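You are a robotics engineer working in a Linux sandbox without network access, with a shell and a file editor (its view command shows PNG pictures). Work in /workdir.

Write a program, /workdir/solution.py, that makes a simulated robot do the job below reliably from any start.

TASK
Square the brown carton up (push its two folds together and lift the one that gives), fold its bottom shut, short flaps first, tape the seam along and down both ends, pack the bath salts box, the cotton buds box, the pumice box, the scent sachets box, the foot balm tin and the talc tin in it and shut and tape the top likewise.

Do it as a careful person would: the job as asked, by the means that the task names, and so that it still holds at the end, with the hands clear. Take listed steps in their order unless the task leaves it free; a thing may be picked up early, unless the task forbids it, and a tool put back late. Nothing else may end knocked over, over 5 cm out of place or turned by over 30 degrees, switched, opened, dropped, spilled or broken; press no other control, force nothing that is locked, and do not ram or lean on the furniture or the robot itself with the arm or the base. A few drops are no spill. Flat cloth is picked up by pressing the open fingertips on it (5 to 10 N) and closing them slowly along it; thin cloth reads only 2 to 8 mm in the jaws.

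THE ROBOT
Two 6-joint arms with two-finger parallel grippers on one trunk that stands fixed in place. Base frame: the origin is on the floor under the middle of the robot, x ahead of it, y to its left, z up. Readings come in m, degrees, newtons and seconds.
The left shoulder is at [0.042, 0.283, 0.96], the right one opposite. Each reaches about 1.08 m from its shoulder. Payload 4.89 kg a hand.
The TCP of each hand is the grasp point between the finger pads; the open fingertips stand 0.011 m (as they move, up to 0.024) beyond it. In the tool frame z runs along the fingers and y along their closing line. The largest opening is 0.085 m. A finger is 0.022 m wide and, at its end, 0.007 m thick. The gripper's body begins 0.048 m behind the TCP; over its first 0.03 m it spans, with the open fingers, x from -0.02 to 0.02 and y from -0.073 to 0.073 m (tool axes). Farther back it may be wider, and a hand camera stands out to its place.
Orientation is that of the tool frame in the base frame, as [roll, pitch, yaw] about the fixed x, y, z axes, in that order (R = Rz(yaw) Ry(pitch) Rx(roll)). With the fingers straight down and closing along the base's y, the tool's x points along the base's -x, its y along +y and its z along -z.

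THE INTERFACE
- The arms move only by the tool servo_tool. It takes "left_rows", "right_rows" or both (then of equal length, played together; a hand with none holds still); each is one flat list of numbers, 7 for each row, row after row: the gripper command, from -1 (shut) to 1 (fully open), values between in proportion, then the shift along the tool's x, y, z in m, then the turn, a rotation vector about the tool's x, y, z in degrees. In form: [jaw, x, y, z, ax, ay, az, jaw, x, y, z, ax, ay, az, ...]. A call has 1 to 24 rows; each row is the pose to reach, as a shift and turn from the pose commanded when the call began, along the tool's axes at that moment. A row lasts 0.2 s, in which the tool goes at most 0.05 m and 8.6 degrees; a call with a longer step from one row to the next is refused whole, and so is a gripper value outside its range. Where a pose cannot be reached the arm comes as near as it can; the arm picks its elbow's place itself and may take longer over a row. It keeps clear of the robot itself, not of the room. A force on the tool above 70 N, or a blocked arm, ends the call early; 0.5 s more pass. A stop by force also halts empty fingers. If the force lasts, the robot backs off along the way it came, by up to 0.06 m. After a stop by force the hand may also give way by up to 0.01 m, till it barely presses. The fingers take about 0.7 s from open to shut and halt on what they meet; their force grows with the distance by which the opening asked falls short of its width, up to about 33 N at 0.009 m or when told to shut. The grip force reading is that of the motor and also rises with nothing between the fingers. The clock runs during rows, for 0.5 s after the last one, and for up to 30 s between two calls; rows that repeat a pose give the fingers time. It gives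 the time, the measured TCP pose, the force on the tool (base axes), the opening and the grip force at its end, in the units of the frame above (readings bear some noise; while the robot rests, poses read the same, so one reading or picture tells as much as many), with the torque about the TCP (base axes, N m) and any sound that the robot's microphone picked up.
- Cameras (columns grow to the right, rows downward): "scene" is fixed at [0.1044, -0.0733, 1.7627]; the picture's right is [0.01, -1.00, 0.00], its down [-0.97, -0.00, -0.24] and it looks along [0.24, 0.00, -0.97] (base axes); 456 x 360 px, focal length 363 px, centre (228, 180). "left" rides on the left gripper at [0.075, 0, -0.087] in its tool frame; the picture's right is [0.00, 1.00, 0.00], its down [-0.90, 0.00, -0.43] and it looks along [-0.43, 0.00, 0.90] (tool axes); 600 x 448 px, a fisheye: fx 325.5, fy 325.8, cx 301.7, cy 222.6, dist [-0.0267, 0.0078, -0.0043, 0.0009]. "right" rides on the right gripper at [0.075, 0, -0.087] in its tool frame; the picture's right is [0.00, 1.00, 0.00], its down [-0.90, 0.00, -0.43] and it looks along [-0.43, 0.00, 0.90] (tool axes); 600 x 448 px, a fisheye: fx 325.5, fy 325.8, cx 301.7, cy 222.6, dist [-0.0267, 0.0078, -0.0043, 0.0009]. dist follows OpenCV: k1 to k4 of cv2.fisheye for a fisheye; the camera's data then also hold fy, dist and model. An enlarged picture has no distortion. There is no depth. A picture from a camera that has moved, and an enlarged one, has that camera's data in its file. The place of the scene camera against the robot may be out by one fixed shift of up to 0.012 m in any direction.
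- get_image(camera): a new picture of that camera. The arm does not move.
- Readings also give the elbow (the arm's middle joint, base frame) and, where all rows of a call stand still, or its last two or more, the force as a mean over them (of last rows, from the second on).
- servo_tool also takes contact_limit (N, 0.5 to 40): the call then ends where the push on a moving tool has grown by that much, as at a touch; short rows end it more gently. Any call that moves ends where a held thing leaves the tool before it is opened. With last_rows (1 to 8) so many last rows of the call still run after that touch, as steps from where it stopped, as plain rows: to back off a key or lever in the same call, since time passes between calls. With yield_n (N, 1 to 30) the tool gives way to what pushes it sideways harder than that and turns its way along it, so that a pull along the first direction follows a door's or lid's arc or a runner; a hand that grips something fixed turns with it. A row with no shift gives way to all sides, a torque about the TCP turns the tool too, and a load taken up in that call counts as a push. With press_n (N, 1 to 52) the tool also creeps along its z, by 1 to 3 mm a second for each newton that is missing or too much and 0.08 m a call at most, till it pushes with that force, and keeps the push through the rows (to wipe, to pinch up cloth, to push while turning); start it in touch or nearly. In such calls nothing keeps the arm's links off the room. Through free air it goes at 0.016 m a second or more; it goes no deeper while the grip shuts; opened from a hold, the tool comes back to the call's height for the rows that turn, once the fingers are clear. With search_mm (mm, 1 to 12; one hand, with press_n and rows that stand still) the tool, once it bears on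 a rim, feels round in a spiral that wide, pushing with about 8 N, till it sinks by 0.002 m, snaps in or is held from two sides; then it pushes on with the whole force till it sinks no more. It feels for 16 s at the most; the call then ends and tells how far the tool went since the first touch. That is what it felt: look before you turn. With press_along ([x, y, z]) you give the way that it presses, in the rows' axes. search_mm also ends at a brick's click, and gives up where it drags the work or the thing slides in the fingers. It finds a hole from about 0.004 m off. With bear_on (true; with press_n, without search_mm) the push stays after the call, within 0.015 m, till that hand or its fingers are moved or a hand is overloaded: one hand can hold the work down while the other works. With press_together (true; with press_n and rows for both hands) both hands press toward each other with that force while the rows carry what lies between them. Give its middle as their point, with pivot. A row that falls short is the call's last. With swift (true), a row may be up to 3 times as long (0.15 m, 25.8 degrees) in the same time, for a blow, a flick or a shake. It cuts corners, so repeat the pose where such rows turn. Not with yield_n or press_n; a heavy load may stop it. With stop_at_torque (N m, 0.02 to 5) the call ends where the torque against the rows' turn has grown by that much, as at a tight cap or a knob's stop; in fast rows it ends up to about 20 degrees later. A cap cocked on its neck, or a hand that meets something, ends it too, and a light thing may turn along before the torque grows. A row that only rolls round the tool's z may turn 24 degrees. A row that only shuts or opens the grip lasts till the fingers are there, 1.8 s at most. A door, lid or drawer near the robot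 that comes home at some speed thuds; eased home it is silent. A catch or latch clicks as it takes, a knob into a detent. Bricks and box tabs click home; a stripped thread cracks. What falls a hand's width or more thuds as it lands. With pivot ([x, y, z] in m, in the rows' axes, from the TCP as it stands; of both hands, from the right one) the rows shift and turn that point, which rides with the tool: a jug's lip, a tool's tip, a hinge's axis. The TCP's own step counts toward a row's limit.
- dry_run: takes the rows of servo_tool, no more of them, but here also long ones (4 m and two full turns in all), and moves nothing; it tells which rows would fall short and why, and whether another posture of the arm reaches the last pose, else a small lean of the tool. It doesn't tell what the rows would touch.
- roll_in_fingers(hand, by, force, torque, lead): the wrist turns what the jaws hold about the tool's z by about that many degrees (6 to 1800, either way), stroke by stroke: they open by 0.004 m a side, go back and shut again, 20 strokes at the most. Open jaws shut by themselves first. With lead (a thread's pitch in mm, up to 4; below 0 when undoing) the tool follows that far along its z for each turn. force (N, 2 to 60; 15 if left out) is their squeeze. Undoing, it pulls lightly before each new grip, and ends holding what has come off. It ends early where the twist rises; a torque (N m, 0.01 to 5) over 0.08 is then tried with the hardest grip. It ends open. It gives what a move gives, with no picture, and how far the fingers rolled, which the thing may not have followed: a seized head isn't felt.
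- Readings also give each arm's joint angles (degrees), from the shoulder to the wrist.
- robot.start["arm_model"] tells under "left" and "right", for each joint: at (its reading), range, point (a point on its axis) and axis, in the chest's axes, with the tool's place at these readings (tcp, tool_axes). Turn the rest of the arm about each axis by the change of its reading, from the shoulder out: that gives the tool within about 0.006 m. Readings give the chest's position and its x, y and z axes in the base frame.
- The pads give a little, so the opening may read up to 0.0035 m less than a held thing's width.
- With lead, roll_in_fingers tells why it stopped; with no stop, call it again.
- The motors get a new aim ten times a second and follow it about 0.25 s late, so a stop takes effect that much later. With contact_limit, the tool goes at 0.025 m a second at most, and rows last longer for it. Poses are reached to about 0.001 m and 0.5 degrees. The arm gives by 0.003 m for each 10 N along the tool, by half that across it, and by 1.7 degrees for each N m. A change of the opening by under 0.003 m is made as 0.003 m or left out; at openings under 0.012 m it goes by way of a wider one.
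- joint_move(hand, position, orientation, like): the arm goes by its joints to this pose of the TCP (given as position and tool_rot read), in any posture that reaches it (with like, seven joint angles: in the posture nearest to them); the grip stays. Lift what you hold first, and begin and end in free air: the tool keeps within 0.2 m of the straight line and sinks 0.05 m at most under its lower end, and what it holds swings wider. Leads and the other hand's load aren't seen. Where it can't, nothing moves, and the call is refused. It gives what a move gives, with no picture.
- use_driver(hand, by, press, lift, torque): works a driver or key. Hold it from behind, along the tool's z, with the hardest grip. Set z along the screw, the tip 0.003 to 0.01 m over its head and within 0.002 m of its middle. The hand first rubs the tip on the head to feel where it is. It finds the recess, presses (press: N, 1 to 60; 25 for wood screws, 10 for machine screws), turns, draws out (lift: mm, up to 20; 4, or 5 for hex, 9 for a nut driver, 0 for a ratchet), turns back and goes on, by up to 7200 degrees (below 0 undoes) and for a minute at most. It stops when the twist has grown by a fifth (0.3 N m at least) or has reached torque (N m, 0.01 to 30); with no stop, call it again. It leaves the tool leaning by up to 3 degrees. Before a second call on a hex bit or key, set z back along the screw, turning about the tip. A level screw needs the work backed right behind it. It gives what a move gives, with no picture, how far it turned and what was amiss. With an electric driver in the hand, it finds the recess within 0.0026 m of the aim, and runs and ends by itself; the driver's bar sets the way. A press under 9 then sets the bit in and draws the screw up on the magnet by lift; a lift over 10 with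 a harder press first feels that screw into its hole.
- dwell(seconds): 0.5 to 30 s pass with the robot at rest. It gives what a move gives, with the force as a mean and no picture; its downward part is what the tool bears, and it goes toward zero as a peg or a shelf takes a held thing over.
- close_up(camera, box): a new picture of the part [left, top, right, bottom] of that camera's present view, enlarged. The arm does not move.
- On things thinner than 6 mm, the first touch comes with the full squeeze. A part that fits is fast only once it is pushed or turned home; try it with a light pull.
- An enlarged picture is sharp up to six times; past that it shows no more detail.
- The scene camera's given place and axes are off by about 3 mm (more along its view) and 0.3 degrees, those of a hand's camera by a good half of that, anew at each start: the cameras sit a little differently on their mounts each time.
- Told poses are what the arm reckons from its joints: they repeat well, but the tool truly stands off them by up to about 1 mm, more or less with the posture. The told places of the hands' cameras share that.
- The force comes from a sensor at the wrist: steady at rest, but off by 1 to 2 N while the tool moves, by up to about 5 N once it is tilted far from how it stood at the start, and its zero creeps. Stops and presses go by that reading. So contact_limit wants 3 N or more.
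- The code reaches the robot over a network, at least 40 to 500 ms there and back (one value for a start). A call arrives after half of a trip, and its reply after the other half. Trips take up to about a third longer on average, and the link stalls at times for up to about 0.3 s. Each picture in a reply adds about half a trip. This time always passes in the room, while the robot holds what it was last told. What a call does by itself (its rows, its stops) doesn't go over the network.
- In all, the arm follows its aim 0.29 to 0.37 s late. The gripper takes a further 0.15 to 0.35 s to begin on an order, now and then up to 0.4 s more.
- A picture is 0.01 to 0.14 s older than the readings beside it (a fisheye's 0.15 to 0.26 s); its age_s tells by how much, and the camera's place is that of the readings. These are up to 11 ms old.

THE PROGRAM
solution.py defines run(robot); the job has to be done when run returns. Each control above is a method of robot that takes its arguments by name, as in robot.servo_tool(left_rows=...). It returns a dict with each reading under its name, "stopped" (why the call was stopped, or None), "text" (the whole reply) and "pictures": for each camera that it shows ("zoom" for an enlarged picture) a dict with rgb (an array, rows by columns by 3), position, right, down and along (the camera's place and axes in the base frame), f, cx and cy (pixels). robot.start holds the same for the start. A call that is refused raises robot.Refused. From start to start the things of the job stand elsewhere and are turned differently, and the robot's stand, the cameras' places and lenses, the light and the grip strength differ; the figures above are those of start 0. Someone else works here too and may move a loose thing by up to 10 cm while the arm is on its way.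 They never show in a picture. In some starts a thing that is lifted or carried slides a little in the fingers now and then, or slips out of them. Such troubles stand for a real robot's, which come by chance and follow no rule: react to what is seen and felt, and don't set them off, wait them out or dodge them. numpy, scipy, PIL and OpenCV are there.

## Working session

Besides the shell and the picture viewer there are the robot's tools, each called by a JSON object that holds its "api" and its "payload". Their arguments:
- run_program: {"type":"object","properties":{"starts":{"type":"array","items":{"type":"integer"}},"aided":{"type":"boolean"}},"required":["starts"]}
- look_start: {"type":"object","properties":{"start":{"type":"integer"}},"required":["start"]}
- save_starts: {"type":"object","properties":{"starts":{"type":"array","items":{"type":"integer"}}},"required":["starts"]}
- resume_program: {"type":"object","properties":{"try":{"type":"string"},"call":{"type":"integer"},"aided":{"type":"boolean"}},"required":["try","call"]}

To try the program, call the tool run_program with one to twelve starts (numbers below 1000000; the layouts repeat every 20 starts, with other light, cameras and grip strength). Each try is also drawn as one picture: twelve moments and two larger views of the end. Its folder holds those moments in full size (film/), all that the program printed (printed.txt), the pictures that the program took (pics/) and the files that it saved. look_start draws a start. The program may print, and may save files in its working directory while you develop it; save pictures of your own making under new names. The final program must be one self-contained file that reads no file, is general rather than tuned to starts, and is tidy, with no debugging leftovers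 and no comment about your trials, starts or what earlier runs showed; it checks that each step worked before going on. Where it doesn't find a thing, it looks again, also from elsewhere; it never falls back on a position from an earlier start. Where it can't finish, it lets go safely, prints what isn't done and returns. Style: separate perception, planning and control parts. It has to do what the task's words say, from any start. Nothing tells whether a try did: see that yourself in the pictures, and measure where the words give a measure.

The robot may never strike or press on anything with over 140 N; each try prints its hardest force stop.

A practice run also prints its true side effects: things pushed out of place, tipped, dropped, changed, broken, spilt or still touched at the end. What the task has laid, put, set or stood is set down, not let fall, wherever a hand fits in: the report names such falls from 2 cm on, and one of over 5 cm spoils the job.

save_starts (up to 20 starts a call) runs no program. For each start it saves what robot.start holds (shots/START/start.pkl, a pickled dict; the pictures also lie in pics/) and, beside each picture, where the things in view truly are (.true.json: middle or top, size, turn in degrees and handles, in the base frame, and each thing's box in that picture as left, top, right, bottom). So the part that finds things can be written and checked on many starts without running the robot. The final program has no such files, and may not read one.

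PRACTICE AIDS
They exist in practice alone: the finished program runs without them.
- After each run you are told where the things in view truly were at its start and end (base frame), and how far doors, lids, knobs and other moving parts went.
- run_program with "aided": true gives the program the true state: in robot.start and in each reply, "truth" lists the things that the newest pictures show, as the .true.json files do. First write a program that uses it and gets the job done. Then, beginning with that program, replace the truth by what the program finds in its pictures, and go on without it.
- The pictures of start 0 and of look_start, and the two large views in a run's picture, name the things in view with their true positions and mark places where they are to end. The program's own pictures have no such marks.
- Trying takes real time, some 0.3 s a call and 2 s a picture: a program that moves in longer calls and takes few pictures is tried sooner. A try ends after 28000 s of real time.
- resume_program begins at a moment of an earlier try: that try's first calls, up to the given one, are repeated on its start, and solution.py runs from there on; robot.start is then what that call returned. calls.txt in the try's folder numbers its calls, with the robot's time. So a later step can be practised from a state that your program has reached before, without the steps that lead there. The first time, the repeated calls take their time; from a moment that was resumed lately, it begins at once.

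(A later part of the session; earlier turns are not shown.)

```bash
cd /workdir && cat src/s8_job.py
```

```text
# ======================================================================================
# Control: looking
# ======================================================================================

CARTON = "carton"
SURE, CERTAIN = 0.62, 0.78      # support from which a thing counts as found where it is sought, and where not
MOVED = 0.014   # shift from which it counts as moved


class Scene:
    """What is known of the things, and the looking that keeps it up to date."""

    def __init__(self, rig):
        self.rig, self.board, self.carton = rig, None, None
        self.doubts = []        # the states in which the carton was before moves whose outcome is not yet seen
        self.frames = {}        # of the rigid things that lie on the board
        self.places = {}        # where they lay at first
        self.camera_error = 0 * Z       # of the scene camera's place

    def boxes(self, *without):
        if self.board is None:
            return [Box(pose((0.8, 0, BOARD_Z)), np.array([0.6, 1.0, 0.28]))]
        boxes = [box for name, frame in self.frames.items() if name not in without for box in rigid_boxes(name, frame)]
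        if self.carton and CARTON not in without:
            boxes += [carton.box() for carton in (self.carton, *self.doubts)]
        return behind(self.board, self.places.values()) + boxes

    def expect(self, carton):
        self.carton, self.doubts = carton, self.doubts + [self.carton]

    def view(self, camera):
        view = self.rig.view(camera, self.board)
        view.origin -= self.camera_error * (camera == "scene")
        return view

    def look(self, targets, distance, used, facing=None):
        """Pictures of a point for each hand, from directions that are not yet in used."""
        goals = dict.fromkeys(HANDS, PARKED)
        for hand, target in targets.items():
            other = HANDS[hand == "left"]
            goals[hand], sight = viewpoint(hand, self.rig.joints(hand), target, facing[hand] if facing else Z, distance, used,
                                           self.boxes(), Arm(other, goals[other][None], MOST_OPEN))
            used.append(sight)
        self.rig.travel(goals, self.boxes(), dict.fromkeys(targets, MOST_OPEN))
        return [self.view(hand) for hand in targets]

    def survey(self):
        """Find the board and everything on it."""
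        self.rig.play([{hand: moved(key, max(0.0, 1.12 - key.tool[2, 3]) * Z) for hand, key in self.rig.aim.items()}])
        self.rig.travel(dict.fromkeys(HANDS, PARKED), self.boxes())
        overview = self.rig.view("scene", None)
        flat = search_flat([overview], pose((0.6, 0.1, BOARD_Z)), (0.45, 0.65)).thing
        self.board = find_board([overview], flat).thing
        overview.balance(self.board)
        self.frames[FLAT] = flat
        ends, used = {hand: apply(self.board, [0.27 * SIDE[hand] * Y])[0] for hand in HANDS}, []
        views = self.look(ends, 0.42, used) + self.look(ends, 0.42, used)
        self.board = find_rigid(views, BOARD_FACES, DARK, around(self.board, acrosses=(-0.08, -0.04, 0, 0.04, 0.08))).thing
        for name in RIGID:
            found = search(self.sifted(views, name), self.board, name)
            self.frames[name] = found.thing
            if found.support < SURE:
                self.locate(name)
        self.places = dict(self.frames)
        error = flat[:3, 3] - self.frames[FLAT][:3, 3]
        self.camera_error = error * (np.linalg.norm(error) < 0.025)

    def locate(self, name):
        """Find a rigid thing where it was last seen, or else anywhere on the board."""
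        used = []
        for distance in (0.36, 0.45, 0.5):
            target = self.frames[name][:3, 3]
            hand = "left" if apply(np.linalg.inv(self.board), [target])[0, 1] > 0 else "right"
            if name == FLAT:
                views = self.look(dict.fromkeys(HANDS, target), distance + 0.06, used)
            else:
                views = self.look({hand: target}, distance, used) + self.look({hand: target}, distance, used)
            found = self.seek(name, views)
            self.frames[name] = giving_fold_ahead(views, found.thing) if name == FLAT else found.thing
            if found.support > SURE:
                return self.review(views)
        raise Setback(f"the {name} is not to be seen")

    def sifted(self, views, name):
        """The pictures without the other things, which could hide this one or be taken for it."""
        faces = [apply(frame, block) for other, frame in self.frames.items() if other != name for block in RIGID[other].blocks]
        faces += [self.carton.faces()] if self.carton else []
        return [view.without(np.concatenate(faces)) for view in views] if name != FLAT else views

    def near(self, name, views):
        return find_rigid(self.sifted(views, name), RIGID[name].faces, RIGID[name].colour, [self.frames[name]])

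    def seek(self, name, views):
        return max(self.near(name, views), search(self.sifted(views, name), self.board, name), key=lambda found: found.merit)

    def review(self, views):
        """Note the new place of any thing that some pictures show to have been moved."""
        for name in [name for name in self.frames if name != FLAT]:
            near = self.near(name, views)
            found = self.seek(name, views) if near.merit < 0 else near
            if found.support > CERTAIN and found.merit > 0.15 and apart(self.frames[name], found.thing)[0] > MOVED:
                self.frames[name] = found.thing

    def confirm(self, name, camera):
        """Check that a thing still lies there; a hand that hovers over it refines its place."""
        found = self.near(name, [self.view(camera)])
        if found.support < SURE or apart(self.frames[name], found.thing)[0] > MOVED:
            return False
        if camera in HANDS:
            self.frames[name] = found.thing
        return True

    def locate_carton(self):
        """Find the opened carton, which is as expected or else still as it was before. Gives the pictures."""
        used = []
        for wide in (False, True, True):
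            views = self.look(dict.fromkeys(HANDS, self.carton.frame()[:3, 3]), 0.42 + 0.06 * wide, used)
            found = find_carton(views, self.carton, wide)
            found = max([found._replace(merit=found.merit + 0.3)] + [find_carton(views, carton, wide) for carton in self.doubts],
                        key=lambda found: found.merit)
            if found.support > SURE:
                self.carton, self.doubts = found.thing, []
                self.review(views)
                return views
        raise Setback("the carton is not to be seen as it should be")

    def confirm_carton(self):
        """Check, with the hands about to touch it, that the carton still stands there."""
        found = find_carton([self.view(camera) for camera in ("scene", *HANDS)], self.carton)
        if found.support < SURE / 2 or apart(self.carton.frame(), found.thing.frame())[0] > MOVED:
            raise Setback("the carton has moved")

    def taped(self, views):
        """Whether the tape is seen on the seam and on both ends, in some pictures or in new ones."""
        mouth, used = self.carton.mouth(), []
        ends = {hand: -SIDE[hand] * mouth[:3, 0] for hand in HANDS}
        for _ in range(2):
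            views = views + self.look({hand: mouth[:3, 3] + 0.07 * end for hand, end in ends.items()}, 0.34, used, ends)
            if min(tape_seen(views, self.carton)) > 0.8:
                return True
        return False


# ======================================================================================
# Control: the job
# ======================================================================================

TRIES = 3
CLASP_FORCE, HOLD_FORCE, WALL_FORCE, TOP_FORCE, DRAG_FORCE = 15.0, 24.0, 5.0, 6.5, 7.0
AJAR = 48       # long flaps that were pressed shut and let go
Held = namedtuple("Held", "name hand home put_back")


class Job:
    def __init__(self, robot):
        self.rig = Rig(robot)
        self.scene = Scene(self.rig)
        self.gun_grip = self.gun_gauge = self.held = None
        self.packed = []
        self.strayed = {}       # where things belong that slipped out of the fingers

    def run(self):
        scene = self.scene
        steps = [("find the things", self.survey), ("square the carton up", self.square),
                 ("turn its bottom up", lambda: self.turn(180, self.closing_steps())),
                 ("fold the bottom's short flaps", self.fold_short_flaps), ("fold the bottom's long flaps", self.fold_long_flaps),
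                 ("tape the bottom", self.tape),
                 ("turn the carton upright", lambda: self.turn(0, [self.packing_step()] + self.closing_steps())),
                 *[("pack the goods", self.pack_one)] * len(GOODS),
                 ("fold the top's short flaps", self.fold_short_flaps), ("fold the top's long flaps", self.fold_long_flaps),
                 ("tape the top", self.tape)]
        for index, (_, step) in enumerate(steps):
            trouble = self.attempt(step)
            if trouble:
                print(f"Stopped: {trouble}. Not done: " + "; ".join(dict(steps[index:])) + ".")
                print("Not packed: " + (", ".join(self.waiting()) or "nothing") + ".")
                break
        self.attempt(lambda: self.rig.travel(dict.fromkeys(HANDS, PARKED), scene.boxes()))

    def attempt(self, step):
        """Do a step, getting clear and looking anew after each setback. Gives the last trouble, if it failed."""
        trouble = None
        for _ in range(TRIES):
            try:
                self.empty_hands()
                if trouble and self.scene.carton:
                    self.scene.locate_carton()
                return step()
            except (Setback, self.rig.robot.Refused) as setback:
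                trouble = str(setback)
                self.get_clear()
        return trouble

    def get_clear(self):
        """Take the hands off the work: first the one that holds something, while the other may keep the carton down."""
        rig = self.rig
        rig.settle(*HANDS)
        for hand in sorted(HANDS, key=lambda hand: rig.loads[hand] is None):
            balls = rig.arm(hand).balls[:, 17:]
            if min(box_gap(balls, self.scene.boxes()), level_room(balls)) < ENOUGH:
                shift = 0.1 * Z if rig.loads[hand] is not None else 0.05 * (Z - rig.tool(hand)[:3, 2])
                with suppress(Setback, rig.robot.Refused):
                    rig.back_off(hand, shift * rig.free_share(hand, shift))

    def empty_hands(self):
        """Put back what a hand holds; if it has slipped out, find where it fell."""
        held = self.held
        if held and self.rig.holds(held.hand):
            held.put_back()
        elif held:
            self.let_go(MOST_OPEN)
            self.scene.frames[held.name] = self.strayed[held.name] = held.home
            self.scene.locate(held.name)

    # ---- Common moves

    def pick_option(self, frame, options, own=None, without=()):
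        option, room = choose(frame, options, self.scene.boxes(CARTON, *without), own)
        if room <= 0:
            raise Setback("the arms have no room")
        return option

    def approach(self, option, frame):
        """Travel to an option's first row, with an idle hand out of the way. Gives its phases in the base frame."""
        openings = {hand: key.opening for hand, key in option.phases[0][0].items()}
        self.rig.travel({**dict.fromkeys(HANDS, PARKED), **first_joints(option, frame)}, self.scene.boxes(), openings)
        return [within(frame, phase) for phase in option.phases]

    def forces(self):
        return {hand: self.rig.force(hand) for hand in HANDS}

    def squeeze(self, free):
        """How hard the hands push toward each other, given what they read in free air."""
        inward = unit(self.rig.tool("right")[:3, 3] - self.rig.tool("left")[:3, 3])
        return np.mean([SIDE[hand] * (free[hand] - self.rig.force(hand)) @ inward for hand in HANDS])

    def take_up(self, name, hand, load, put_back):
        self.held = Held(name, hand, self.strayed.pop(name, self.scene.frames.pop(name)), put_back)
        self.rig.loads[hand], self.rig.on_edge = load, name == GUN

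    def let_go(self, opening):
        hand, self.held = self.held.hand, None
        self.rig.loads[hand], self.rig.on_edge = None, False
        self.rig.grip(hand, opening)

    def put_down(self, opening, rise):
        """Lower what is held till it is felt to stand, let go and rise."""
        rig, hand = self.rig, self.held.hand
        rig.play([{hand: moved(rig.aim[hand], -2 * HOVER * Z)}], step=0.002, touch=3.5)
        self.let_go(opening)
        rig.play([{hand: moved(rig.aim[hand], rise * Z)}], step=0.02)

    # ---- What the coming steps need

    def deepest_fold(self):
        """How far the short flaps can be bent in, so that they spring back no more than need be."""
        return 112 if self.packed else 142

    def closing_steps(self):
        boxes = self.scene.boxes(CARTON, *(GOODS if self.scene.carton.bottom[1] else ()))
        return [Step(MOUTH, [[short_flaps_option(0, self.deepest_fold())]], boxes), Step(MOUTH, [LONG_FLAPS_OPTIONS], boxes),
                Step(MOUTH @ STROKE, taping_parts(self.gun_grip), boxes)]

    def waiting(self):
        return [name for name in GOODS if name not in self.packed]

    def packing_step(self):
        waiting = self.waiting()
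        elbow_room = [Box(box.frame, box.half + (0.08, 0.08, 0)) for name in waiting for box in rigid_boxes(name, self.scene.frames[name])]
        stacks = {GOODS[name].place: place_options(name, "right", -HALF_HEIGHT) for name in waiting}
        return Step(pose(), list(stacks.values()), self.scene.boxes(CARTON) + elbow_room)

    def turning_step(self, carton, sense):
        end = carton._replace(roll=carton.roll + sense)
        parts = [[carry_option(carton, end, {hand: style}) for style in clasp_styles(carton, sense, hand)] for hand in HANDS]
        return Step(np.linalg.inv(carton.frame()), parts, self.scene.boxes(CARTON))

    def make_way(self, steps):
        """Shift the carton if the first of the coming steps lacks room where it stands."""
        carton, scene = self.scene.carton, self.scene
        room = step_room([carton], steps[0])[0]
        if room < ENOUGH:
            _, place, styles = plan_carry(carton, carton, steps, scene.board, scene.boxes(CARTON), max(0.0, room + 0.003))
            if place:
                self.carry(place, styles)

    # ---- The steps

    def survey(self):
        self.scene.survey()
        self.gun_grip = plan_gun_grip(self.scene.frames[GUN], self.scene.boxes(GUN))

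    def square(self):
        rig, scene = self.rig, self.scene
        if scene.carton:
            return
        for _ in range(TRIES):
            scene.locate(FLAT)
            flat = scene.frames[FLAT]
            gives_left = (np.linalg.inv(scene.board) @ flat)[1, 0] > 0
            option = squaring_option(HANDS if gives_left else HANDS[::-1])
            shift = plan_drag(flat, option, scene.board, scene.boxes(FLAT))
            if np.abs(shift).max() < 0.005 or choose(flat, [option], scene.boxes(FLAT))[1] >= ENOUGH:
                break
            self.drag(shift)
        else:
            scene.locate(FLAT)
            flat = scene.frames[FLAT]
        _, beside, push, lift, lower, leave = self.approach(self.pick_option(flat, [option], without=[FLAT]), flat)
        if not scene.confirm(FLAT, "scene"):
            raise Setback("the flat carton has moved")
        if rig.play(beside, step=0.005, rest=2, touch=6):
            raise Setback("something is in the way beside the carton")
        free = self.forces()
        rig.play(push, step=0.005, rest=2)
        if self.squeeze(free) < 3:
            raise Setback("the folds are not between the hands")
        rig.play(lift + lower)
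        middle = apply(flat, [0.047 * X])[0]
        scene.carton = Carton(*middle[:2], yaw_of(flat) + 180 * gives_left, 22, -90 if gives_left else 90, (0, 0), (0, 0))
        del scene.frames[FLAT]
        rig.play(leave, step=0.012)
        try:
            scene.locate_carton()
        except Setback:
            scene.carton, scene.frames[FLAT] = None, flat
            raise

    def drag(self, shift):
        rig, flat = self.rig, self.scene.frames[FLAT]
        option = self.pick_option(flat, drag_options(shift), without=[FLAT])
        self.approach(option, flat)
        hand, = option.bends
        free, touch = rig.force(hand), within(flat, option.phases[1])[0]
        rig.play([raised(touch, 0.008)], step=0.015)
        if not rig.play([raised(touch, -0.008)], step=0.002, touch=4):
            raise Setback("the flat carton is not felt")
        rig.bear(hand, DRAG_FORCE + free[2])
        rig.play([{hand: moved(rig.aim[hand], flat[:3, :3] @ shift)}], step=0.006, rest=1)
        self.scene.frames[FLAT] = flat @ pose(shift)
        rig.back_off(hand, 0.04 * Z)

    def turn(self, roll, steps):
        """Roll the carton about its seam, a quarter at a time, toward a place that suits the coming steps."""
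        scene = self.scene
        for _ in range(4):
            carton = scene.carton
            missing = (roll - carton.roll) % 360
            if not missing:
                return
            senses, plans = {90: (90,), 180: (90, -90), 270: (-90,)}[missing], []
            for sense in senses:
                end = carton._replace(roll=carton.roll + sense)
                coming = [self.turning_step(end, sense)] if missing == 180 else steps
                plans.append(plan_carry(carton, end, coming, scene.board, scene.boxes(CARTON)))
            _, place, styles = max(plans, key=lambda plan: plan[0])
            if place:
                self.carry(place, styles)
            else:
                self.make_way([self.turning_step(carton, senses[0])])
        raise Setback("there is no room to turn the carton, or it does not stay turned")

    def carry(self, end, styles):
        rig, scene, start = self.rig, self.scene, self.scene.carton
        count = int(max(abs(end.roll - start.roll) / 5, *np.divide(apart(start.frame(), end.frame()), (0.012, 4)))) + 1
        beside = self.approach(carry_option(start, end, styles), pose())[1]
        scene.confirm_carton()
        rig.play(beside, step=0.02, rest=2)
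        free, squeeze = self.forces(), 0.002
        for _ in range(4):
            _, _, hold, carry, lower, let_go, leave = carry_option(start, end, styles, squeeze, count).phases
            rig.play(hold, step=0.005, rest=2)
            missing = CLASP_FORCE - self.squeeze(free)
            if abs(missing) < 3:
                break
            squeeze += 0.0002 * missing
        else:
            raise Setback("the carton is not between the hands")
        scene.expect(end)
        rig.play(carry)
        rig.play(lower, step=0.002)
        rig.play(let_go, step=0.006)
        rig.play(leave)
        scene.locate_carton()

    def fold_short_flaps(self):
        rig, scene = self.rig, self.scene
        self.make_way(self.closing_steps())
        carton, deepest = scene.carton, self.deepest_fold()
        option = short_flaps_option(-carton.skew if carton.roll % 360 else carton.skew, deepest)
        _, beside, fold, leave = self.approach(self.pick_option(carton.mouth(), [option]), carton.mouth())
        scene.confirm_carton()
        rig.play(beside, step=0.02)
        if rig.play(fold, touch=30):
            raise Setback("the short flaps jam")
        scene.expect(carton.folded(deepest * SPRING_BACK, 0)._replace(skew=0))
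        rig.play(leave)
        scene.locate_carton()
        if not scene.carton.upper()[0]:
            raise Setback("the short flaps stand up again")

    def fold_long_flaps(self):
        rig, scene = self.rig, self.scene
        self.make_way(self.closing_steps()[1:])
        carton = scene.carton
        option = self.pick_option(carton.mouth(), LONG_FLAPS_OPTIONS, solid(MOUTH))
        _, keep, pinch, fold, cross, push, let_go, press, _ = self.approach(option, carton.mouth())
        scene.confirm_carton()
        rig.play(keep, step=0.012)
        rig.play(pinch, rest=4)
        jammed = rig.play(fold, step=0.01, touch=30) or rig.play(cross, step=0.02, rest=2)
        keeper, = press[0]
        free = rig.force(keeper)
        if jammed or rig.play(push, step=0.01, touch=30) or rig.play(let_go, step=0.02) or rig.play(press, step=0.01, touch=35):
            raise Setback("the long flaps jam")
        rig.bear(keeper, HOLD_FORCE + free[2])
        scene.expect(carton.folded(85, AJAR))
        rig.back_off(keeper, 0.08 * Z)
        scene.locate_carton()
        if not scene.carton.upper()[1]:
            raise Setback("the long flaps stand up again")

    def tape(self):
        scene = self.scene
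        if scene.carton.upper()[1] < 90:
            scene.locate(GUN)
            self.gun_grip = plan_gun_grip(scene.frames[GUN], scene.boxes(GUN))
            self.make_way(self.closing_steps()[2:])
            frame = scene.carton.mouth() @ STROKE
            _, holders, braces = taping_parts(self.gun_grip)
            holder, brace = (self.pick_option(frame, options, solid(MOUTH), [GUN]) for options in (holders, braces))
            self.take_gun()
            self.lay_strip(frame, holder, brace)
            self.put_gun_back()
        views = scene.locate_carton()
        if scene.carton.upper()[1] < 90 or not scene.taped(views):
            scene.carton = scene.carton.folded(85, AJAR)
            raise Setback("the tape does not cover the seam and both ends")

    def take_gun(self):
        rig, scene = self.rig, self.scene
        option = self.pick_option(scene.frames[GUN], gun_options(self.gun_grip), without=[GUN])
        self.approach(option, scene.frames[GUN])
        if not scene.confirm(GUN, "left"):
            raise Setback("the gun has moved")
        _, at, tip, lifted = (within(scene.frames[GUN], phase) for phase in option.phases)
        rig.play([raised(at[0], 0.03)], step=0.02)
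        if rig.play(at, step=0.005, touch=8):
            raise Setback("something is in the way at the gun's handle")
        rig.grip("left", 0.0)
        if abs(rig.opening("left") - HANDLE_WIDTH) > 0.003:
            rig.grip("left", 0.055)
            raise Setback("the handle is not in the fingers")
        self.gun_gauge = rig.gauge_gun(self.gun_grip)
        self.take_up(GUN, "left", option.load, self.put_gun_back)
        rig.play(tip)
        rig.play(lifted, step=0.015)

    def gun_as_held(self):
        """The gun's frame in the hand, with any slide since it was taken."""
        return self.gun_grip @ gun_slide(self.rig.gauge_gun(self.gun_grip) - self.gun_gauge)

    def put_gun_back(self):
        rig, home = self.rig, self.held.home
        option, _ = choose(home, gun_options(self.gun_as_held()), self.scene.boxes())
        _, _, tip, lifted = option.phases
        tip = within(home, [raised(row, 0.003) for row in tip[::-1]])
        self.approach(option._replace(phases=[lifted]), home)
        rig.play(tip[:1], step=0.015)
        rig.play(tip)
        self.put_down(0.055, 0.07)
        self.scene.frames[GUN] = home

    def hold_down(self, key):
        """Bring the right hand down on the flaps and leave it pressing."""
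        free = self.rig.force("right")
        if self.rig.play([{"right": key}], step=0.012, touch=35):
            raise Setback("the flaps do not go down")
        self.rig.bear("right", HOLD_FORCE + free[2])

    def lay_strip(self, frame, holder, brace):
        """One strip, from low on the first end wall over the seam and down the other end wall."""
        rig, scene = self.rig, self.scene
        hold, shut = self.approach(holder, frame)[1][0]["right"], scene.carton.folded(90, 90)
        roller = Roller(rig, frame, self.gun_as_held())
        if apart(self.gun_grip, roller.in_hand)[1] > 9:
            raise Setback("the gun has turned too far in the fingers")
        scene.confirm_carton()
        self.hold_down(hold)
        roller.land(FIRST_WALL[0], WALL_FORCE * X)
        roller.press(FIRST_WALL, WALL_FORCE * X)
        roller.go(FIRST_CORNER)
        roller.land(EARLY_SEAM[0], -TOP_FORCE * Z)
        roller.press(EARLY_SEAM, -TOP_FORCE * Z)
        rig.back_off("right", 0.06 * Z)
        ready = moved(brace.style, 0.05 * Z)
        rig.travel({"right": inverse("right", frame @ ready.tool, brace.bends["right"])},
                   scene.boxes(CARTON) + [shut.box()], {"right": ready.opening})
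        self.hold_down(Key(frame @ brace.style.tool, brace.style.opening))
        roller.press(LATE_SEAM, -TOP_FORCE * Z)
        roller.go(SECOND_CORNER[:1], rest=2)
        roller.in_hand = roller.in_hand @ pose(X * difference(roller.in_hand, self.gun_as_held())[0])
        roller.offset = roller.offset * X
        roller.go(SECOND_CORNER)
        roller.land(SECOND_WALL[0], -WALL_FORCE * X)
        roller.press(SECOND_WALL, -WALL_FORCE * X)
        roller.go(TEARING, touch=None)
        scene.expect(shut)
        rig.back_off("right", 0.05 * Z)

    def packing_plan(self, name):
        scene = self.scene
        under = [GOODS[other].size[2] for other in self.packed if abs(GOODS[other].place - GOODS[name].place) < 0.02]
        level = 2 * CARD - scene.carton.height() + sum(under)
        return plan_packing(name, scene.frames[name], scene.carton, level, scene.boxes(CARTON, name))

    def pack_one(self):
        """Pack the next good that the fingers have room to take."""
        rig, scene = self.rig, self.scene
        self.make_way([self.packing_step()])
        name = max(self.waiting(), key=lambda name: min(self.packing_plan(name)[2], 0.004))
        good, place = GOODS[name], self.take_good(name)
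        hand, = place.bends
        ready, low, over, _ = (moved(row[hand], opening=rig.aim[hand].opening) for [row] in self.approach(place, scene.carton.frame()))
        scene.confirm_carton()
        for shift in np.outer((0, 0.007, -0.007), scene.carton.frame()[:3, 0]):
            rig.play([{hand: moved(ready, shift + (rig.aim[hand].tool - ready.tool)[2, 3] * Z)}], step=0.005)
            rig.play([{hand: moved(low, shift)}], step=0.005, touch=5)
            short = (rig.aim[hand].tool - low.tool)[2, 3]
            if short < 0.005:
                break
            rig.back_off(hand, HOVER * Z)
        else:
            raise Setback(f"the {name} does not go down into the carton")
        rig.play([{hand: moved(over, shift * good.round + 3 * short * Z)}], step=0.003, touch=5)
        if not rig.holds(hand):
            raise Setback(f"the {name} has slipped out of the fingers")
        self.put_down(good.size[1] + 0.008, (ready.tool - low.tool)[2, 3])
        self.packed.append(name)

    def take_good(self, name):
        """Pick a good up; gives the option for placing it."""
        rig, scene, (_, width, height) = self.rig, self.scene, GOODS[name].size
        for _ in range(TRIES):
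            pick, place, room = self.packing_plan(name)
            if room <= 0:
                raise Setback(f"there is no room to take the {name}")
            hand, = pick.bends
            self.approach(pick, scene.frames[name])
            if scene.confirm(name, hand):
                break
            scene.locate(name)
        else:
            raise Setback(f"the {name} does not stay in its place")
        home = scene.frames[name]
        ready, [at], _ = (within(home, phase) for phase in pick.phases)
        rig.play(ready + [raised(at, height)], step=0.02)
        if rig.play([at], step=0.005, touch=6):
            raise Setback(f"something is in the way at the {name}")
        rig.grip(hand, width - 0.004)
        if not rig.holds(hand):
            rig.grip(hand, at[hand].opening)
            raise Setback(f"the {name} is not in the fingers")

        def put_back():
            self.approach(pick, home)
            rig.play([{hand: moved(at[hand], HOVER * Z, rig.aim[hand].opening)}], step=0.015)
            self.put_down(at[hand].opening, 0.07)
            scene.frames[name] = home

        self.take_up(name, hand, carried(np.linalg.inv(pick.style.tool), good_balls(name)), put_back)
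        rig.play([{hand: moved(rig.aim[hand], 0.07 * Z)}], step=0.015)
        return place


def run(robot):
    Job(robot).run()
```

```bash
cd /workdir && cat src/s6_plan.py; cat dev/wrap.py; cat lg.sh
```

```text
# ======================================================================================
# Planning: choosing among options, places and routes
# ======================================================================================

PLENTY, ENOUGH = 0.025, 0.008      # clearances


class Setback(Exception):
    """Something did not go as planned."""


class OutOfReach(Setback):
    """An arm could not take a pose."""


def samples(option):
    """The keys of each hand at up to three rows of each phase."""
    state, rows = {}, []
    for phase in option.phases:
        chosen = np.linspace(-1, len(phase) - 1, 4)[1:].round().clip(0)
        for index, row in enumerate(phase):
            state = {**state, **row}
            rows += [state] * (index in chosen)
    return {hand: [row[hand] for row in rows] for hand in option.bends}


def clearance(frames, options, boxes, own=None):
    """The least clearance of options (columns) that are carried out in some frames (rows).

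    own is the box of the thing worked on, in those frames; the arms must keep off it, the hands not.
    """
    keys, load = [samples(option) for option in options], options[0].load
    room, joints, openings = np.full(len(frames) * len(options), PLENTY), {}, {}
    for hand in options[0].bends:
        tools = np.asarray(frames)[:, None, None] @ np.array([[key.tool for key in each[hand]] for each in keys])
        angles = inverse(hand, tools, np.array([[option.bends[hand]] for option in options])).reshape(len(room), -1, 6)
        leap = np.nan_to_num(np.abs(np.diff(angles, axis=1))).max((1, 2), initial=0)
        swing = np.nan_to_num(np.abs(angles[..., 4])).min(-1)
        room = np.minimum.reduce([room, joint_room(angles).min(-1), 0.002 * (swing - LEAST_SWING), 0.002 * (140 - leap)])
        joints[hand] = angles
        openings[hand] = np.tile([[key.opening for key in each[hand]] for each in keys], (len(frames), 1))
    frames = np.repeat(frames, len(options), 0)
    for row in range(angles.shape[1]):
        alive = np.flatnonzero(room > 0)
        for part in (alive[first:first + 500] for first in range(0, len(alive), 500)):
            arms = [Arm(hand, joints[hand][part, row], openings[hand][part, row], load if hand == "left" else None) for hand in joints]
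            gaps = [arms[0].gap(arms[1])] if len(arms) > 1 else []
            for arm in arms:
                gaps += [arm.own_room(), level_room(arm.body), box_gap(arm.balls[:, 17:], boxes)]
                gaps += [box_gap(arm.links[:, 17:], [Box(frames[part] @ own.frame, own.half)])] if own else []
            room[part] = np.minimum.reduce([room[part]] + gaps)
    return room.reshape(-1, len(options))


def choose(frame, options, boxes, own=None):
    """The first option with ample clearance, or else that with the most, and its clearance."""
    room = np.concatenate([clearance([frame], list(alike), boxes, own)[0] for _, alike in groupby(options, lambda o: set(o.bends))])
    best = np.argmax(np.minimum(room, 2 * ENOUGH))
    return options[best], room[best]


# A step is a list of parts, each a list of options, in a frame that lies at offset from the carton's middle.
Step = namedtuple("Step", "offset parts boxes")
MOUTH = pose(HALF_HEIGHT * Z)


def solid(offset):
    """The carton with its flaps up, in the frame of a step."""
    return Box(np.linalg.inv(offset), np.array([HALF_LENGTH, HALF_WIDTH, HALF_HEIGHT + 0.03]))


def step_room(cartons, step):
    if not cartons:
        return np.zeros(0)
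    frames = np.array([carton.frame() @ step.offset for carton in cartons])
    room = np.minimum(box_gap(np.array([surface(carton.faces()) for carton in cartons]), step.boxes), PLENTY)
    for options in step.parts:
        alive = np.flatnonzero(room > 0)
        if len(alive):
            room[alive] = np.minimum(room[alive], clearance(frames[alive], options, step.boxes, solid(step.offset)).max(-1))
    return room


def spots(carton, board, boxes):
    """The carton at those places on the board where it stands clear of other things."""
    found = []
    for frame in around(board, np.arange(-0.09, 0.061, 0.03), np.arange(-0.12, 0.161, 0.04), range(-140, -59, 10)):
        spot = carton._replace(x=frame[0, 3], y=frame[1, 3], yaw=yaw_of(frame))
        balls = surface(spot.faces())
        foot = apply(np.linalg.inv(board), balls[balls[:, 2] < BOARD_Z + 0.01, :3])
        if (np.abs(foot[:, :2]) < BOARD_HALF).all() and box_gap(balls, boxes) > 0.015:
            found.append(spot)
    return found


def merit_of(room):
    return np.maximum(room, 0) + np.clip(room, 0, ENOUGH) + ENOUGH * (room > 0)


def plan_carry(start, end, steps, board, boxes, least=-np.inf):
    """Where and how to carry the carton, so that it lies as end does and the coming steps have room.

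    The first step must get more clearance than least. Gives the plan's worth, the place and each hand's clasp.
    """
    roll, styles = end.roll - start.roll, {}
    for hand in HANDS:
        options = [clasp_option({hand: style}) for style in clasp_styles(start, roll, hand)]
        styles[hand] = [option.style for option, room in zip(options, clearance([start.frame()], options, boxes)[0]) if room > 0]
    places = spots(end, board, boxes) if all(styles.values()) else []
    arrival = step_room(places, Step(pose(), [[clasp_option(style, roll) for style in each] for each in styles.values()], boxes))
    score = np.array([-np.dot(apart(start.frame(), place.frame()), (0.004, 0.00002)) for place in places])
    score, room = np.where(arrival > 0, score, -np.inf), np.where(arrival > 0, PLENTY, -PLENTY)
    for index, step in enumerate(steps):
        alive = np.flatnonzero(room > 0)
        room[alive] = np.minimum(room[alive], step_room([places[i] for i in alive], step))
        score += 0.7 ** index * merit_of(room) - np.where((room <= least) & (index == 0), np.inf, 0)
    best, walls = (-np.inf, None, None), carried(np.linalg.inv(start.frame()), surface(start.faces()))
    hopes = score + 4 * np.minimum(arrival - 1.5 * ENOUGH, 0)
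    for index in np.argsort(-hopes)[:40]:
        way = np.array([carrying(start, places[index], share) for share in (0.25, 0.5, 0.75)])
        if hopes[index] > best[0] and box_gap(carried(way, walls), boxes).min() > 0.004:
            chosen, room = plan_clasp(start, places[index], styles, boxes)
            worth = score[index] + 4 * min(room - 1.5 * ENOUGH, 0)
            if room > 0 and worth > best[0]:
                best = worth, places[index], chosen
    return best


def plan_clasp(start, end, styles, boxes):
    chosen = {}
    for hand in HANDS:
        chosen.update(choose(pose(), [carry_option(start, end, style) for style in styles[hand]], boxes)[0].style)
    return chosen, clearance([pose()], [carry_option(start, end, chosen)], boxes)[0, 0]


def plan_drag(flat, option, board, boxes):
    """The shift, in the flat carton's frame, that gives the hands room to square it."""
    shifts = grid((0.09, 0.06), 0.01).reshape(-1, 3)
    frames, balls = flat @ pose(shifts, np.tile(np.eye(3), (len(shifts), 1, 1))), surface(FLAT_FACES)
    over = (np.abs(apply(np.linalg.inv(board) @ frames, balls[:, :3])[..., :2]) - BOARD_HALF).max((1, 2))
    room = np.minimum(clearance(frames, [option], boxes)[:, 0], box_gap(carried(frames, balls), boxes))
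    worth = np.minimum(room, ENOUGH + 0.004) - 0.02 * np.linalg.norm(shifts, axis=-1) - 0.2 * np.maximum(over, 0)
    return shifts[np.argmax(worth)]


def plan_gun_grip(gun, boxes):
    """The gun's frame in a hand that takes it as upright as the arm's reach allows."""
    grips = [gun_in_hand(lean) for lean in (0, 8, 14, 17, 20)]
    return grips[np.argmax([min(choose(gun, gun_options(grip), boxes)[1], ENOUGH) for grip in grips])]


def plan_packing(name, good, carton, level, boxes):
    """The options for picking a good and for placing it, with one grip, and their clearance."""
    ways, plans = list(product(range(0, 360, 20 if GOODS[name].round else 180), (0.02, 0.014, 0.009))), []
    for hand in HANDS:
        places = place_options(name, hand, level)
        for place, place_room in zip(places, clearance([carton.frame()], places, boxes, solid(pose()))[0]):
            picks = [pick_option(hand, place.style, *way) for way in ways]
            for pick, (_, spare), room in zip(picks, ways, clearance([good], picks, boxes + [carton.box()])[0]):
                effort = span(first_joints(pick, good)[hand], first_joints(place, carton.frame())[hand]) + 3 * pick.style.tool[2, 2]
                room = min(room, place_room, spare / 2)
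                plans.append((room - 0.001 * np.nan_to_num(effort), pick, place, room))
    return max(plans, key=lambda plan: plan[0])[1:]


def first_joints(option, frame):
    return {hand: inverse(hand, frame @ key.tool, option.bends[hand]) for hand, key in option.phases[0][0].items()}


# ---- Viewpoints

CAMERA_IN_HAND = np.array([0.075, 0, -0.087])
CLEAR_SIGHT = turned(Y, -11)       # along its z the hand's camera looks past the fingers
SWEEP = np.array([0.012, 0.012, 0.010, 0.006, 0.005, 0.003])      # how far a degree of each joint moves the arm


def span(first, second):
    return np.linalg.norm((first - second) * SWEEP, axis=-1)


def viewpoint(hand, joints, target, facing, distance, used, boxes, other):
    """Joint angles near the given ones from which a hand sees a face at target, and not along used directions."""
    views = [(-back, turned(Z, heading)[:3, :3] @ side)
             for heading, lean in product(range(0, 360, 30), (15, 30, 45))
             for back in [leaning(X * cos(heading) + Y * sin(heading), lean)[0]] for side in (X, Y, -X, -Y)]
    sight, side = np.moveaxis(views, 1, 0)
    side = unit(side - sight * (side * sight).sum(-1, keepdims=True))
    tools = pose(target - distance * sight, np.stack([side, np.cross(sight, side), sight], -1)) @ CLEAR_SIGHT.T @ pose(-CAMERA_IN_HAND)
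    angles, sight = np.concatenate([inverse(hand, tools, bend) for bend in (1, -1)]), np.tile(sight, (2, 1))
    arm = Arm(hand, angles, MOST_OPEN)
    room = np.minimum.reduce([arm.own_room(), box_gap(arm.balls, boxes), arm.gap(other)])
    likeness = np.max(sight @ np.reshape(list(used) + [0 * Z], (-1, 3)).T, -1)
    cost = np.nan_to_num(span(angles, joints)) + 100 * np.maximum(PLENTY - room, 0)
    cost += 10 * np.maximum(likeness - cos(50), 0) + 10 * np.maximum(sight @ facing + cos(55), 0)
    cost[np.nan_to_num(np.abs(angles[:, 4])) < 2 * LEAST_SWING] = np.inf
    return angles[np.argmin(cost)], sight[np.argmin(cost)]


# ---- Routes

class Router:
    """Finds a free way between two postures of both arms, each given as 2 x 6 joint angles.

    With on_edge, the left hand stays near level, as the gun in it must.
    """

    def __init__(self, start, goal, openings, loads, on_edge, boxes):
        self.ends, self.boxes = np.array([start, goal]), boxes
        self.openings, self.loads, self.on_edge = openings, loads, on_edge
        self.at_ends, self.wanted = self.gaps(self.ends), PLENTY

    def gaps(self, postures):
        arms = [Arm(hand, postures[:, i], self.openings[hand], self.loads[hand]) for i, hand in enumerate(HANDS)]
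        gaps = [gap for arm in arms for gap in (arm.own_room(), box_gap(arm.balls, self.boxes), level_room(arm.balls))]
        if self.on_edge:
            gaps[0] = np.minimum(gaps[0], PLENTY + 0.3 * (cos(GUN_TIP - 3) - np.abs(arms[0].tools[:, 2, 2])))
        return np.column_stack(gaps + [arms[0].gap(arms[1])])

    def free(self, postures):
        """Near the ends, hardly more clearance is asked for than there is at the ends themselves."""
        away = span(postures[:, None], self.ends)
        away = np.concatenate([np.repeat(away, 3, -1), away.max(-1, keepdims=True)], -1)
        return (self.gaps(postures) > np.minimum(self.wanted, (self.at_ends - 0.003 + 5 * self.wanted * away).min(1))).all(-1)

    @staticmethod
    def line(first, second, step=0.02):
        return np.linspace(first, second, int(span(first, second).max() / step) + 2)[1:]

    def advance(self, first, second):
        """The farthest free posture on the line toward second, and whether that is second itself."""
        line = self.line(first, second)
        count = np.argmin(np.append(self.free(line), False))
        return (second, True) if count == len(line) else (line[count - 2] if count > 1 else first, False)

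    def route(self):
        """Grow a tree of ways from either end till they meet; then cut the corners."""
        random, trees = np.random.default_rng(0), [[[end]] for end in self.ends]
        spread = np.array([1, 1, 1, 2, 2, 2]) * (span(*self.ends) > 0)[:, None]
        target = self.ends[0]
        for attempt in range(1500):
            self.wanted, chains = np.interp(attempt, (100, 600), (PLENTY, ENOUGH)), []
            for tree in trees if attempt % 2 == 0 else trees[::-1]:
                chain = min(tree, key=lambda known: span(known[-1], target).sum())
                target, met = self.advance(chain[-1], target)
                chains.append(chain + [target])
                tree.append(chains[-1])
            if met:
                first, second = chains[::1 - 2 * (attempt % 2)]
                return self.shortened(first + second[::-1], random)
            target = self.ends[0] + random.random() * (self.ends[1] - self.ends[0])
            target = np.clip(target + random.normal(size=(2, 6)) * spread * random.uniform(3, 35), JOINT_LOW, JOINT_HIGH)
        raise Setback("there is no free way for the arms")

    def shortened(self, corners, random):
        path = np.concatenate([corners[:1]] + [self.line(*pair) for pair in zip(corners, corners[1:])])
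        for _ in range(40 * (len(corners) > 5)):
            first, last = np.sort(random.integers(-len(path) // 4, len(path) * 5 // 4, 2).clip(0, len(path) - 1))
            line = self.line(path[first], path[last])
            if len(line) < last - first and self.free(line).all():
                path = np.concatenate([path[:first + 1], line, path[last + 1:]])
        return path




# ---- development wrapper
import pickle, base64, sys, time, traceback, json
np.set_printoptions(precision=1, suppress=True, linewidth=200)
_log = open("log.txt", "w")
_job = None
def log(*a):
    _log.write("%d %.0f " % (Spy.calls, Spy.time) + " ".join(str(x) for x in a) + "\n"); _log.flush()
def mm(v): return np.round(np.asarray(v) * 1e3, 1)
class Spy:
    calls, time, truth, last = 0, 0, {}, None
    def __init__(s, robot): s.robot, s.start, s.Refused = robot, robot.start, robot.Refused
    def __getattr__(s, name):
        def call(**kw):
            r = getattr(s.robot, name)(**kw); Spy.calls += 1; Spy.time = r.get("time_s", Spy.time); Spy.last = r
            for t in r.get("truth") or []: Spy.truth[t["name"]] = dict(t, call=Spy.calls)
            for l in r["text"].split("\n"):
                if not l.startswith(("left_", "right_", "time_s", "chest", "left joints", "right joints", "stops so far", "taken", "hardest press", "heard: rip")) or "snap" in l: log("  MSG", l[:230])
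            return r
        return call
def caller():
    return "/".join(f.name for f in traceback.extract_stack()[:-2] if f.name not in ("_run_module_as_main", "_run_code", "run", "attempt", "<lambda>", "<module>", "_attempt", "_w", "<genexpr>"))[-45:]
_play = Rig.play
def play(self, rows, step=ROW_SHIFT, rest=0, touch=None):
    try: return _play(self, rows, step, rest, touch)
    finally:
        c = caller()
        if "follow" not in c:
            log(c, *["%s z%.0f e%.1f F%s T%s o%.1f g%.0f" % (h[0], self.tool(h)[2, 3] * 1e3, apart(self.tool(h), self.aim[h].tool)[0] * 1e3, self.force(h), np.round(np.array(self.reading[h + "_wrist_torque"]) * 10, 1), self.opening(h) * 1e3, self.reading[h + "_grasp_force"]) for h in HANDS if any(h in r for r in rows)])
Rig.play = play
_bear = Rig.bear
def bear(self, h, force):
    _bear(self, h, force); log(caller(), "bear z%.0f F%s T%s" % (self.tool(h)[2, 3] * 1e3, self.force(h), np.round(np.array(self.reading[h + "_wrist_torque"]) * 10, 1)))
Rig.bear = bear
_follow = Rig.follow
def follow(self, path, openings):
    ok = _follow(self, path, openings)
    cross = [h for i, h in enumerate(HANDS) if path[:, i, 4].min() * path[:, i, 4].max() < 0]
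    if not ok: log("  joints", np.array([self.joints(h) for h in HANDS]).ravel())
    if cross or not ok: log("  route", "ok" if ok else "OFF", "crossing", cross, np.array([self.joints(h) for h in HANDS]).ravel() - path[-1].ravel())
    return ok
Rig.follow = follow
_view = Rig.picture
def view(self, camera):
    v = _view(self, camera); sc = _job.scene; board = sc.board
    pickle.dump(dict(picture=Spy.last["pictures"][camera], balls=np.concatenate([self.arm(h).balls[0] for h in HANDS]), board=board, truth=Spy.last.get("truth"), who=caller(),
                     carton=tuple(sc.carton) if sc.carton else None, frames=dict(sc.frames), packed=list(_job.packed)), open("v%04d.pkl" % Spy.calls, "wb"))
    return v
Rig.picture = view
def true_carton():
    T = {k: v for k, v in Spy.truth.items() if v["call"] >= Spy.calls - 1}; g = lambda n: np.array(T["brown carton" + n]["centre"]) if "brown carton" + n in T else None
    s = ""
    for a, b in ((" left wall", " right wall"), ("", " back wall")):
        if g(a) is not None and g(b) is not None: d = g(a) - g(b); s += " c%s dir %.1f" % (mm((g(a) + g(b)) / 2), np.degrees(np.arctan2(d[1], d[0])))
    return s + " " + " ".join("%s=%.0f" % ("".join({"back": "k", "bottom": "B"}.get(w, w[0]) for w in k.split()[2:]), v["now"]) for k, v in sorted(T.items()) if "now" in v and k.startswith("brown"))
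def described(name, frame):
    t = Spy.truth.get("red tape gun" if name == GUN else name)
    s = "%s %s %.1f" % (name, mm(frame[:2, 3]), yaw_of(frame))
    return s + (" err %s %.1f" % (mm(frame[:2, 3] - t["centre"][:2]), (yaw_of(frame) - t["yaw"] + 90) % 180 - 90) if t else "")
def spy_on(name, say):
    inner = globals()[name]
    def _w(*a, **k):
        t0 = time.process_time(); r = inner(*a, **k); s = say(r, *a)
        if s: log(name, s, "(%.1fs)" % (time.process_time() - t0))
        return r
    globals()[name] = _w
spy_on("find_carton", lambda r, v, c, *a: "sup %.2f merit %.2f %s yaw %.1f skew %.1f roll %d %s %s moved %s | %s" % (r.support, r.merit, mm(r.thing[:2]), r.thing.yaw, r.thing.skew, c.roll, np.int32(c.top), np.int32(c.bottom), mm(np.subtract(r.thing[:2], c[:2])), true_carton()))
spy_on("search", lambda r, v, b, n: "sup %.2f %s" % (r.support, described(n, r.thing)))
spy_on("plan_carry", lambda r, *a: "None" if not r[1] else "%.0f %s %.0f roll %d %s" % (r[0] * 1e3, mm(r[1][:2]), r[1].yaw, r[1].roll, np.int32(list(r[2].values())).tolist()))
spy_on("plan_packing", lambda r, n, *a: "take_good" in caller() and "%s %s room %.0f lean %.0f" % (n, list(r[0].bends), r[2] * 1e3, np.degrees(np.arcsin(-r[0].style.tool[0, 2]))))
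def _gg(r, view, gun):
    t = Spy.truth.get("red tape gun"); s = ""
    if t:
        c, h = apply(np.linalg.inv(gun), [t["centre"], t["handles"][0]]); s = "true du %.1f dw %.1f" % (c[0] * 1e3, 1e3 * (c[2] + (c[2] - h[2]) * 1.5))
    a, b = apply(gun_slide(r - (_job.gun_gauge if _job.held else r)), [GUN_GRIP, GUN_ROLLER]) - [GUN_GRIP, GUN_ROLLER]
    return "du %.1f dw %.1f %s" % (a[0] * 1e3, b[2] * 1e3, s)
spy_on("handle_gauge", _gg)
spy_on("tape_seen", lambda r, *a: str(np.round(r, 2).tolist()))
_near = Scene.near
def near(self, name, views):
    r = _near(self, name, views)
    if "review" not in caller(): log("near sup %.2f" % r.support, described(name, r.thing))
    return r
Scene.near = near
_review = Scene.review
def review(self, views):
    old = dict(self.frames); _review(self, views)
    for n, f in self.frames.items():
        if f is not old[n]: log("REVIEW moved by", mm(f[:2, 3] - old[n][:2, 3]), described(n, f))
Scene.review = review
_clear = Job.get_clear
def get_clear(self):
    log("SETBACK", traceback.format_exc().splitlines()[-1], [f.name for f in traceback.extract_tb(sys.exc_info()[2])][1:])
    if HALT: raise SystemExit
    _clear(self)
Job.get_clear = get_clear
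_attempt = Job.attempt
def attempt(self, step, n=[-1]):
    n[0] += 1; sc = self.scene
    _, FIRST, STATE = min(STATES, key=lambda s: abs(s[0] - self.rig.robot.start["time_s"]))
    if n[0] < FIRST: return None
    if n[0] == FIRST and STATE:
        sc.board, sc.frames, c, _, g, self.packed, Spy.calls = pickle.loads(base64.b64decode(STATE))
        sc.camera_error = g[1] * np.ones(3) * (np.ndim(g[1]) > 0)
        sc.carton = Carton(*c) if c else None; sc.places = dict(sc.frames)
        self.gun_grip = g[0]
        if sc.carton: sc.locate_carton()
    if self.gun_grip is not None: pickle.dump((sc.board, sc.frames, tuple(sc.carton) if sc.carton else None, None, (self.gun_grip, sc.camera_error), self.packed, Spy.calls), open("state%d.pkl" % n[0], "wb"))
    log("=== STEP", n[0])
    if n[0] > LAST: raise SystemExit
    return _attempt(self, step)
Job.attempt = attempt
def run(robot):
    global _job
    _job = Job(Spy(robot))
    try: _job.run()
    except SystemExit: log("halted")
    except Exception: log(traceback.format_exc()); raise
#!/bin/bash
# lg.sh RUN(or last) [grep -v pattern]
d=$( [ "$1" = last ] && ls -d runs/* | tail -1 || ls -d runs/$1* ); 
sed -e 's/the commanded pose.*//; s/ (0\.[0-9]s)//; s/tape\/lay_strip\///; s/the force on the tool changed by as much as was asked/TOUCH/; s/  */ /g; s/\[ /[/g' $d/log.txt | grep -v "route ok\|${2:-@@@}" | cut -c1-${3:-190}
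```

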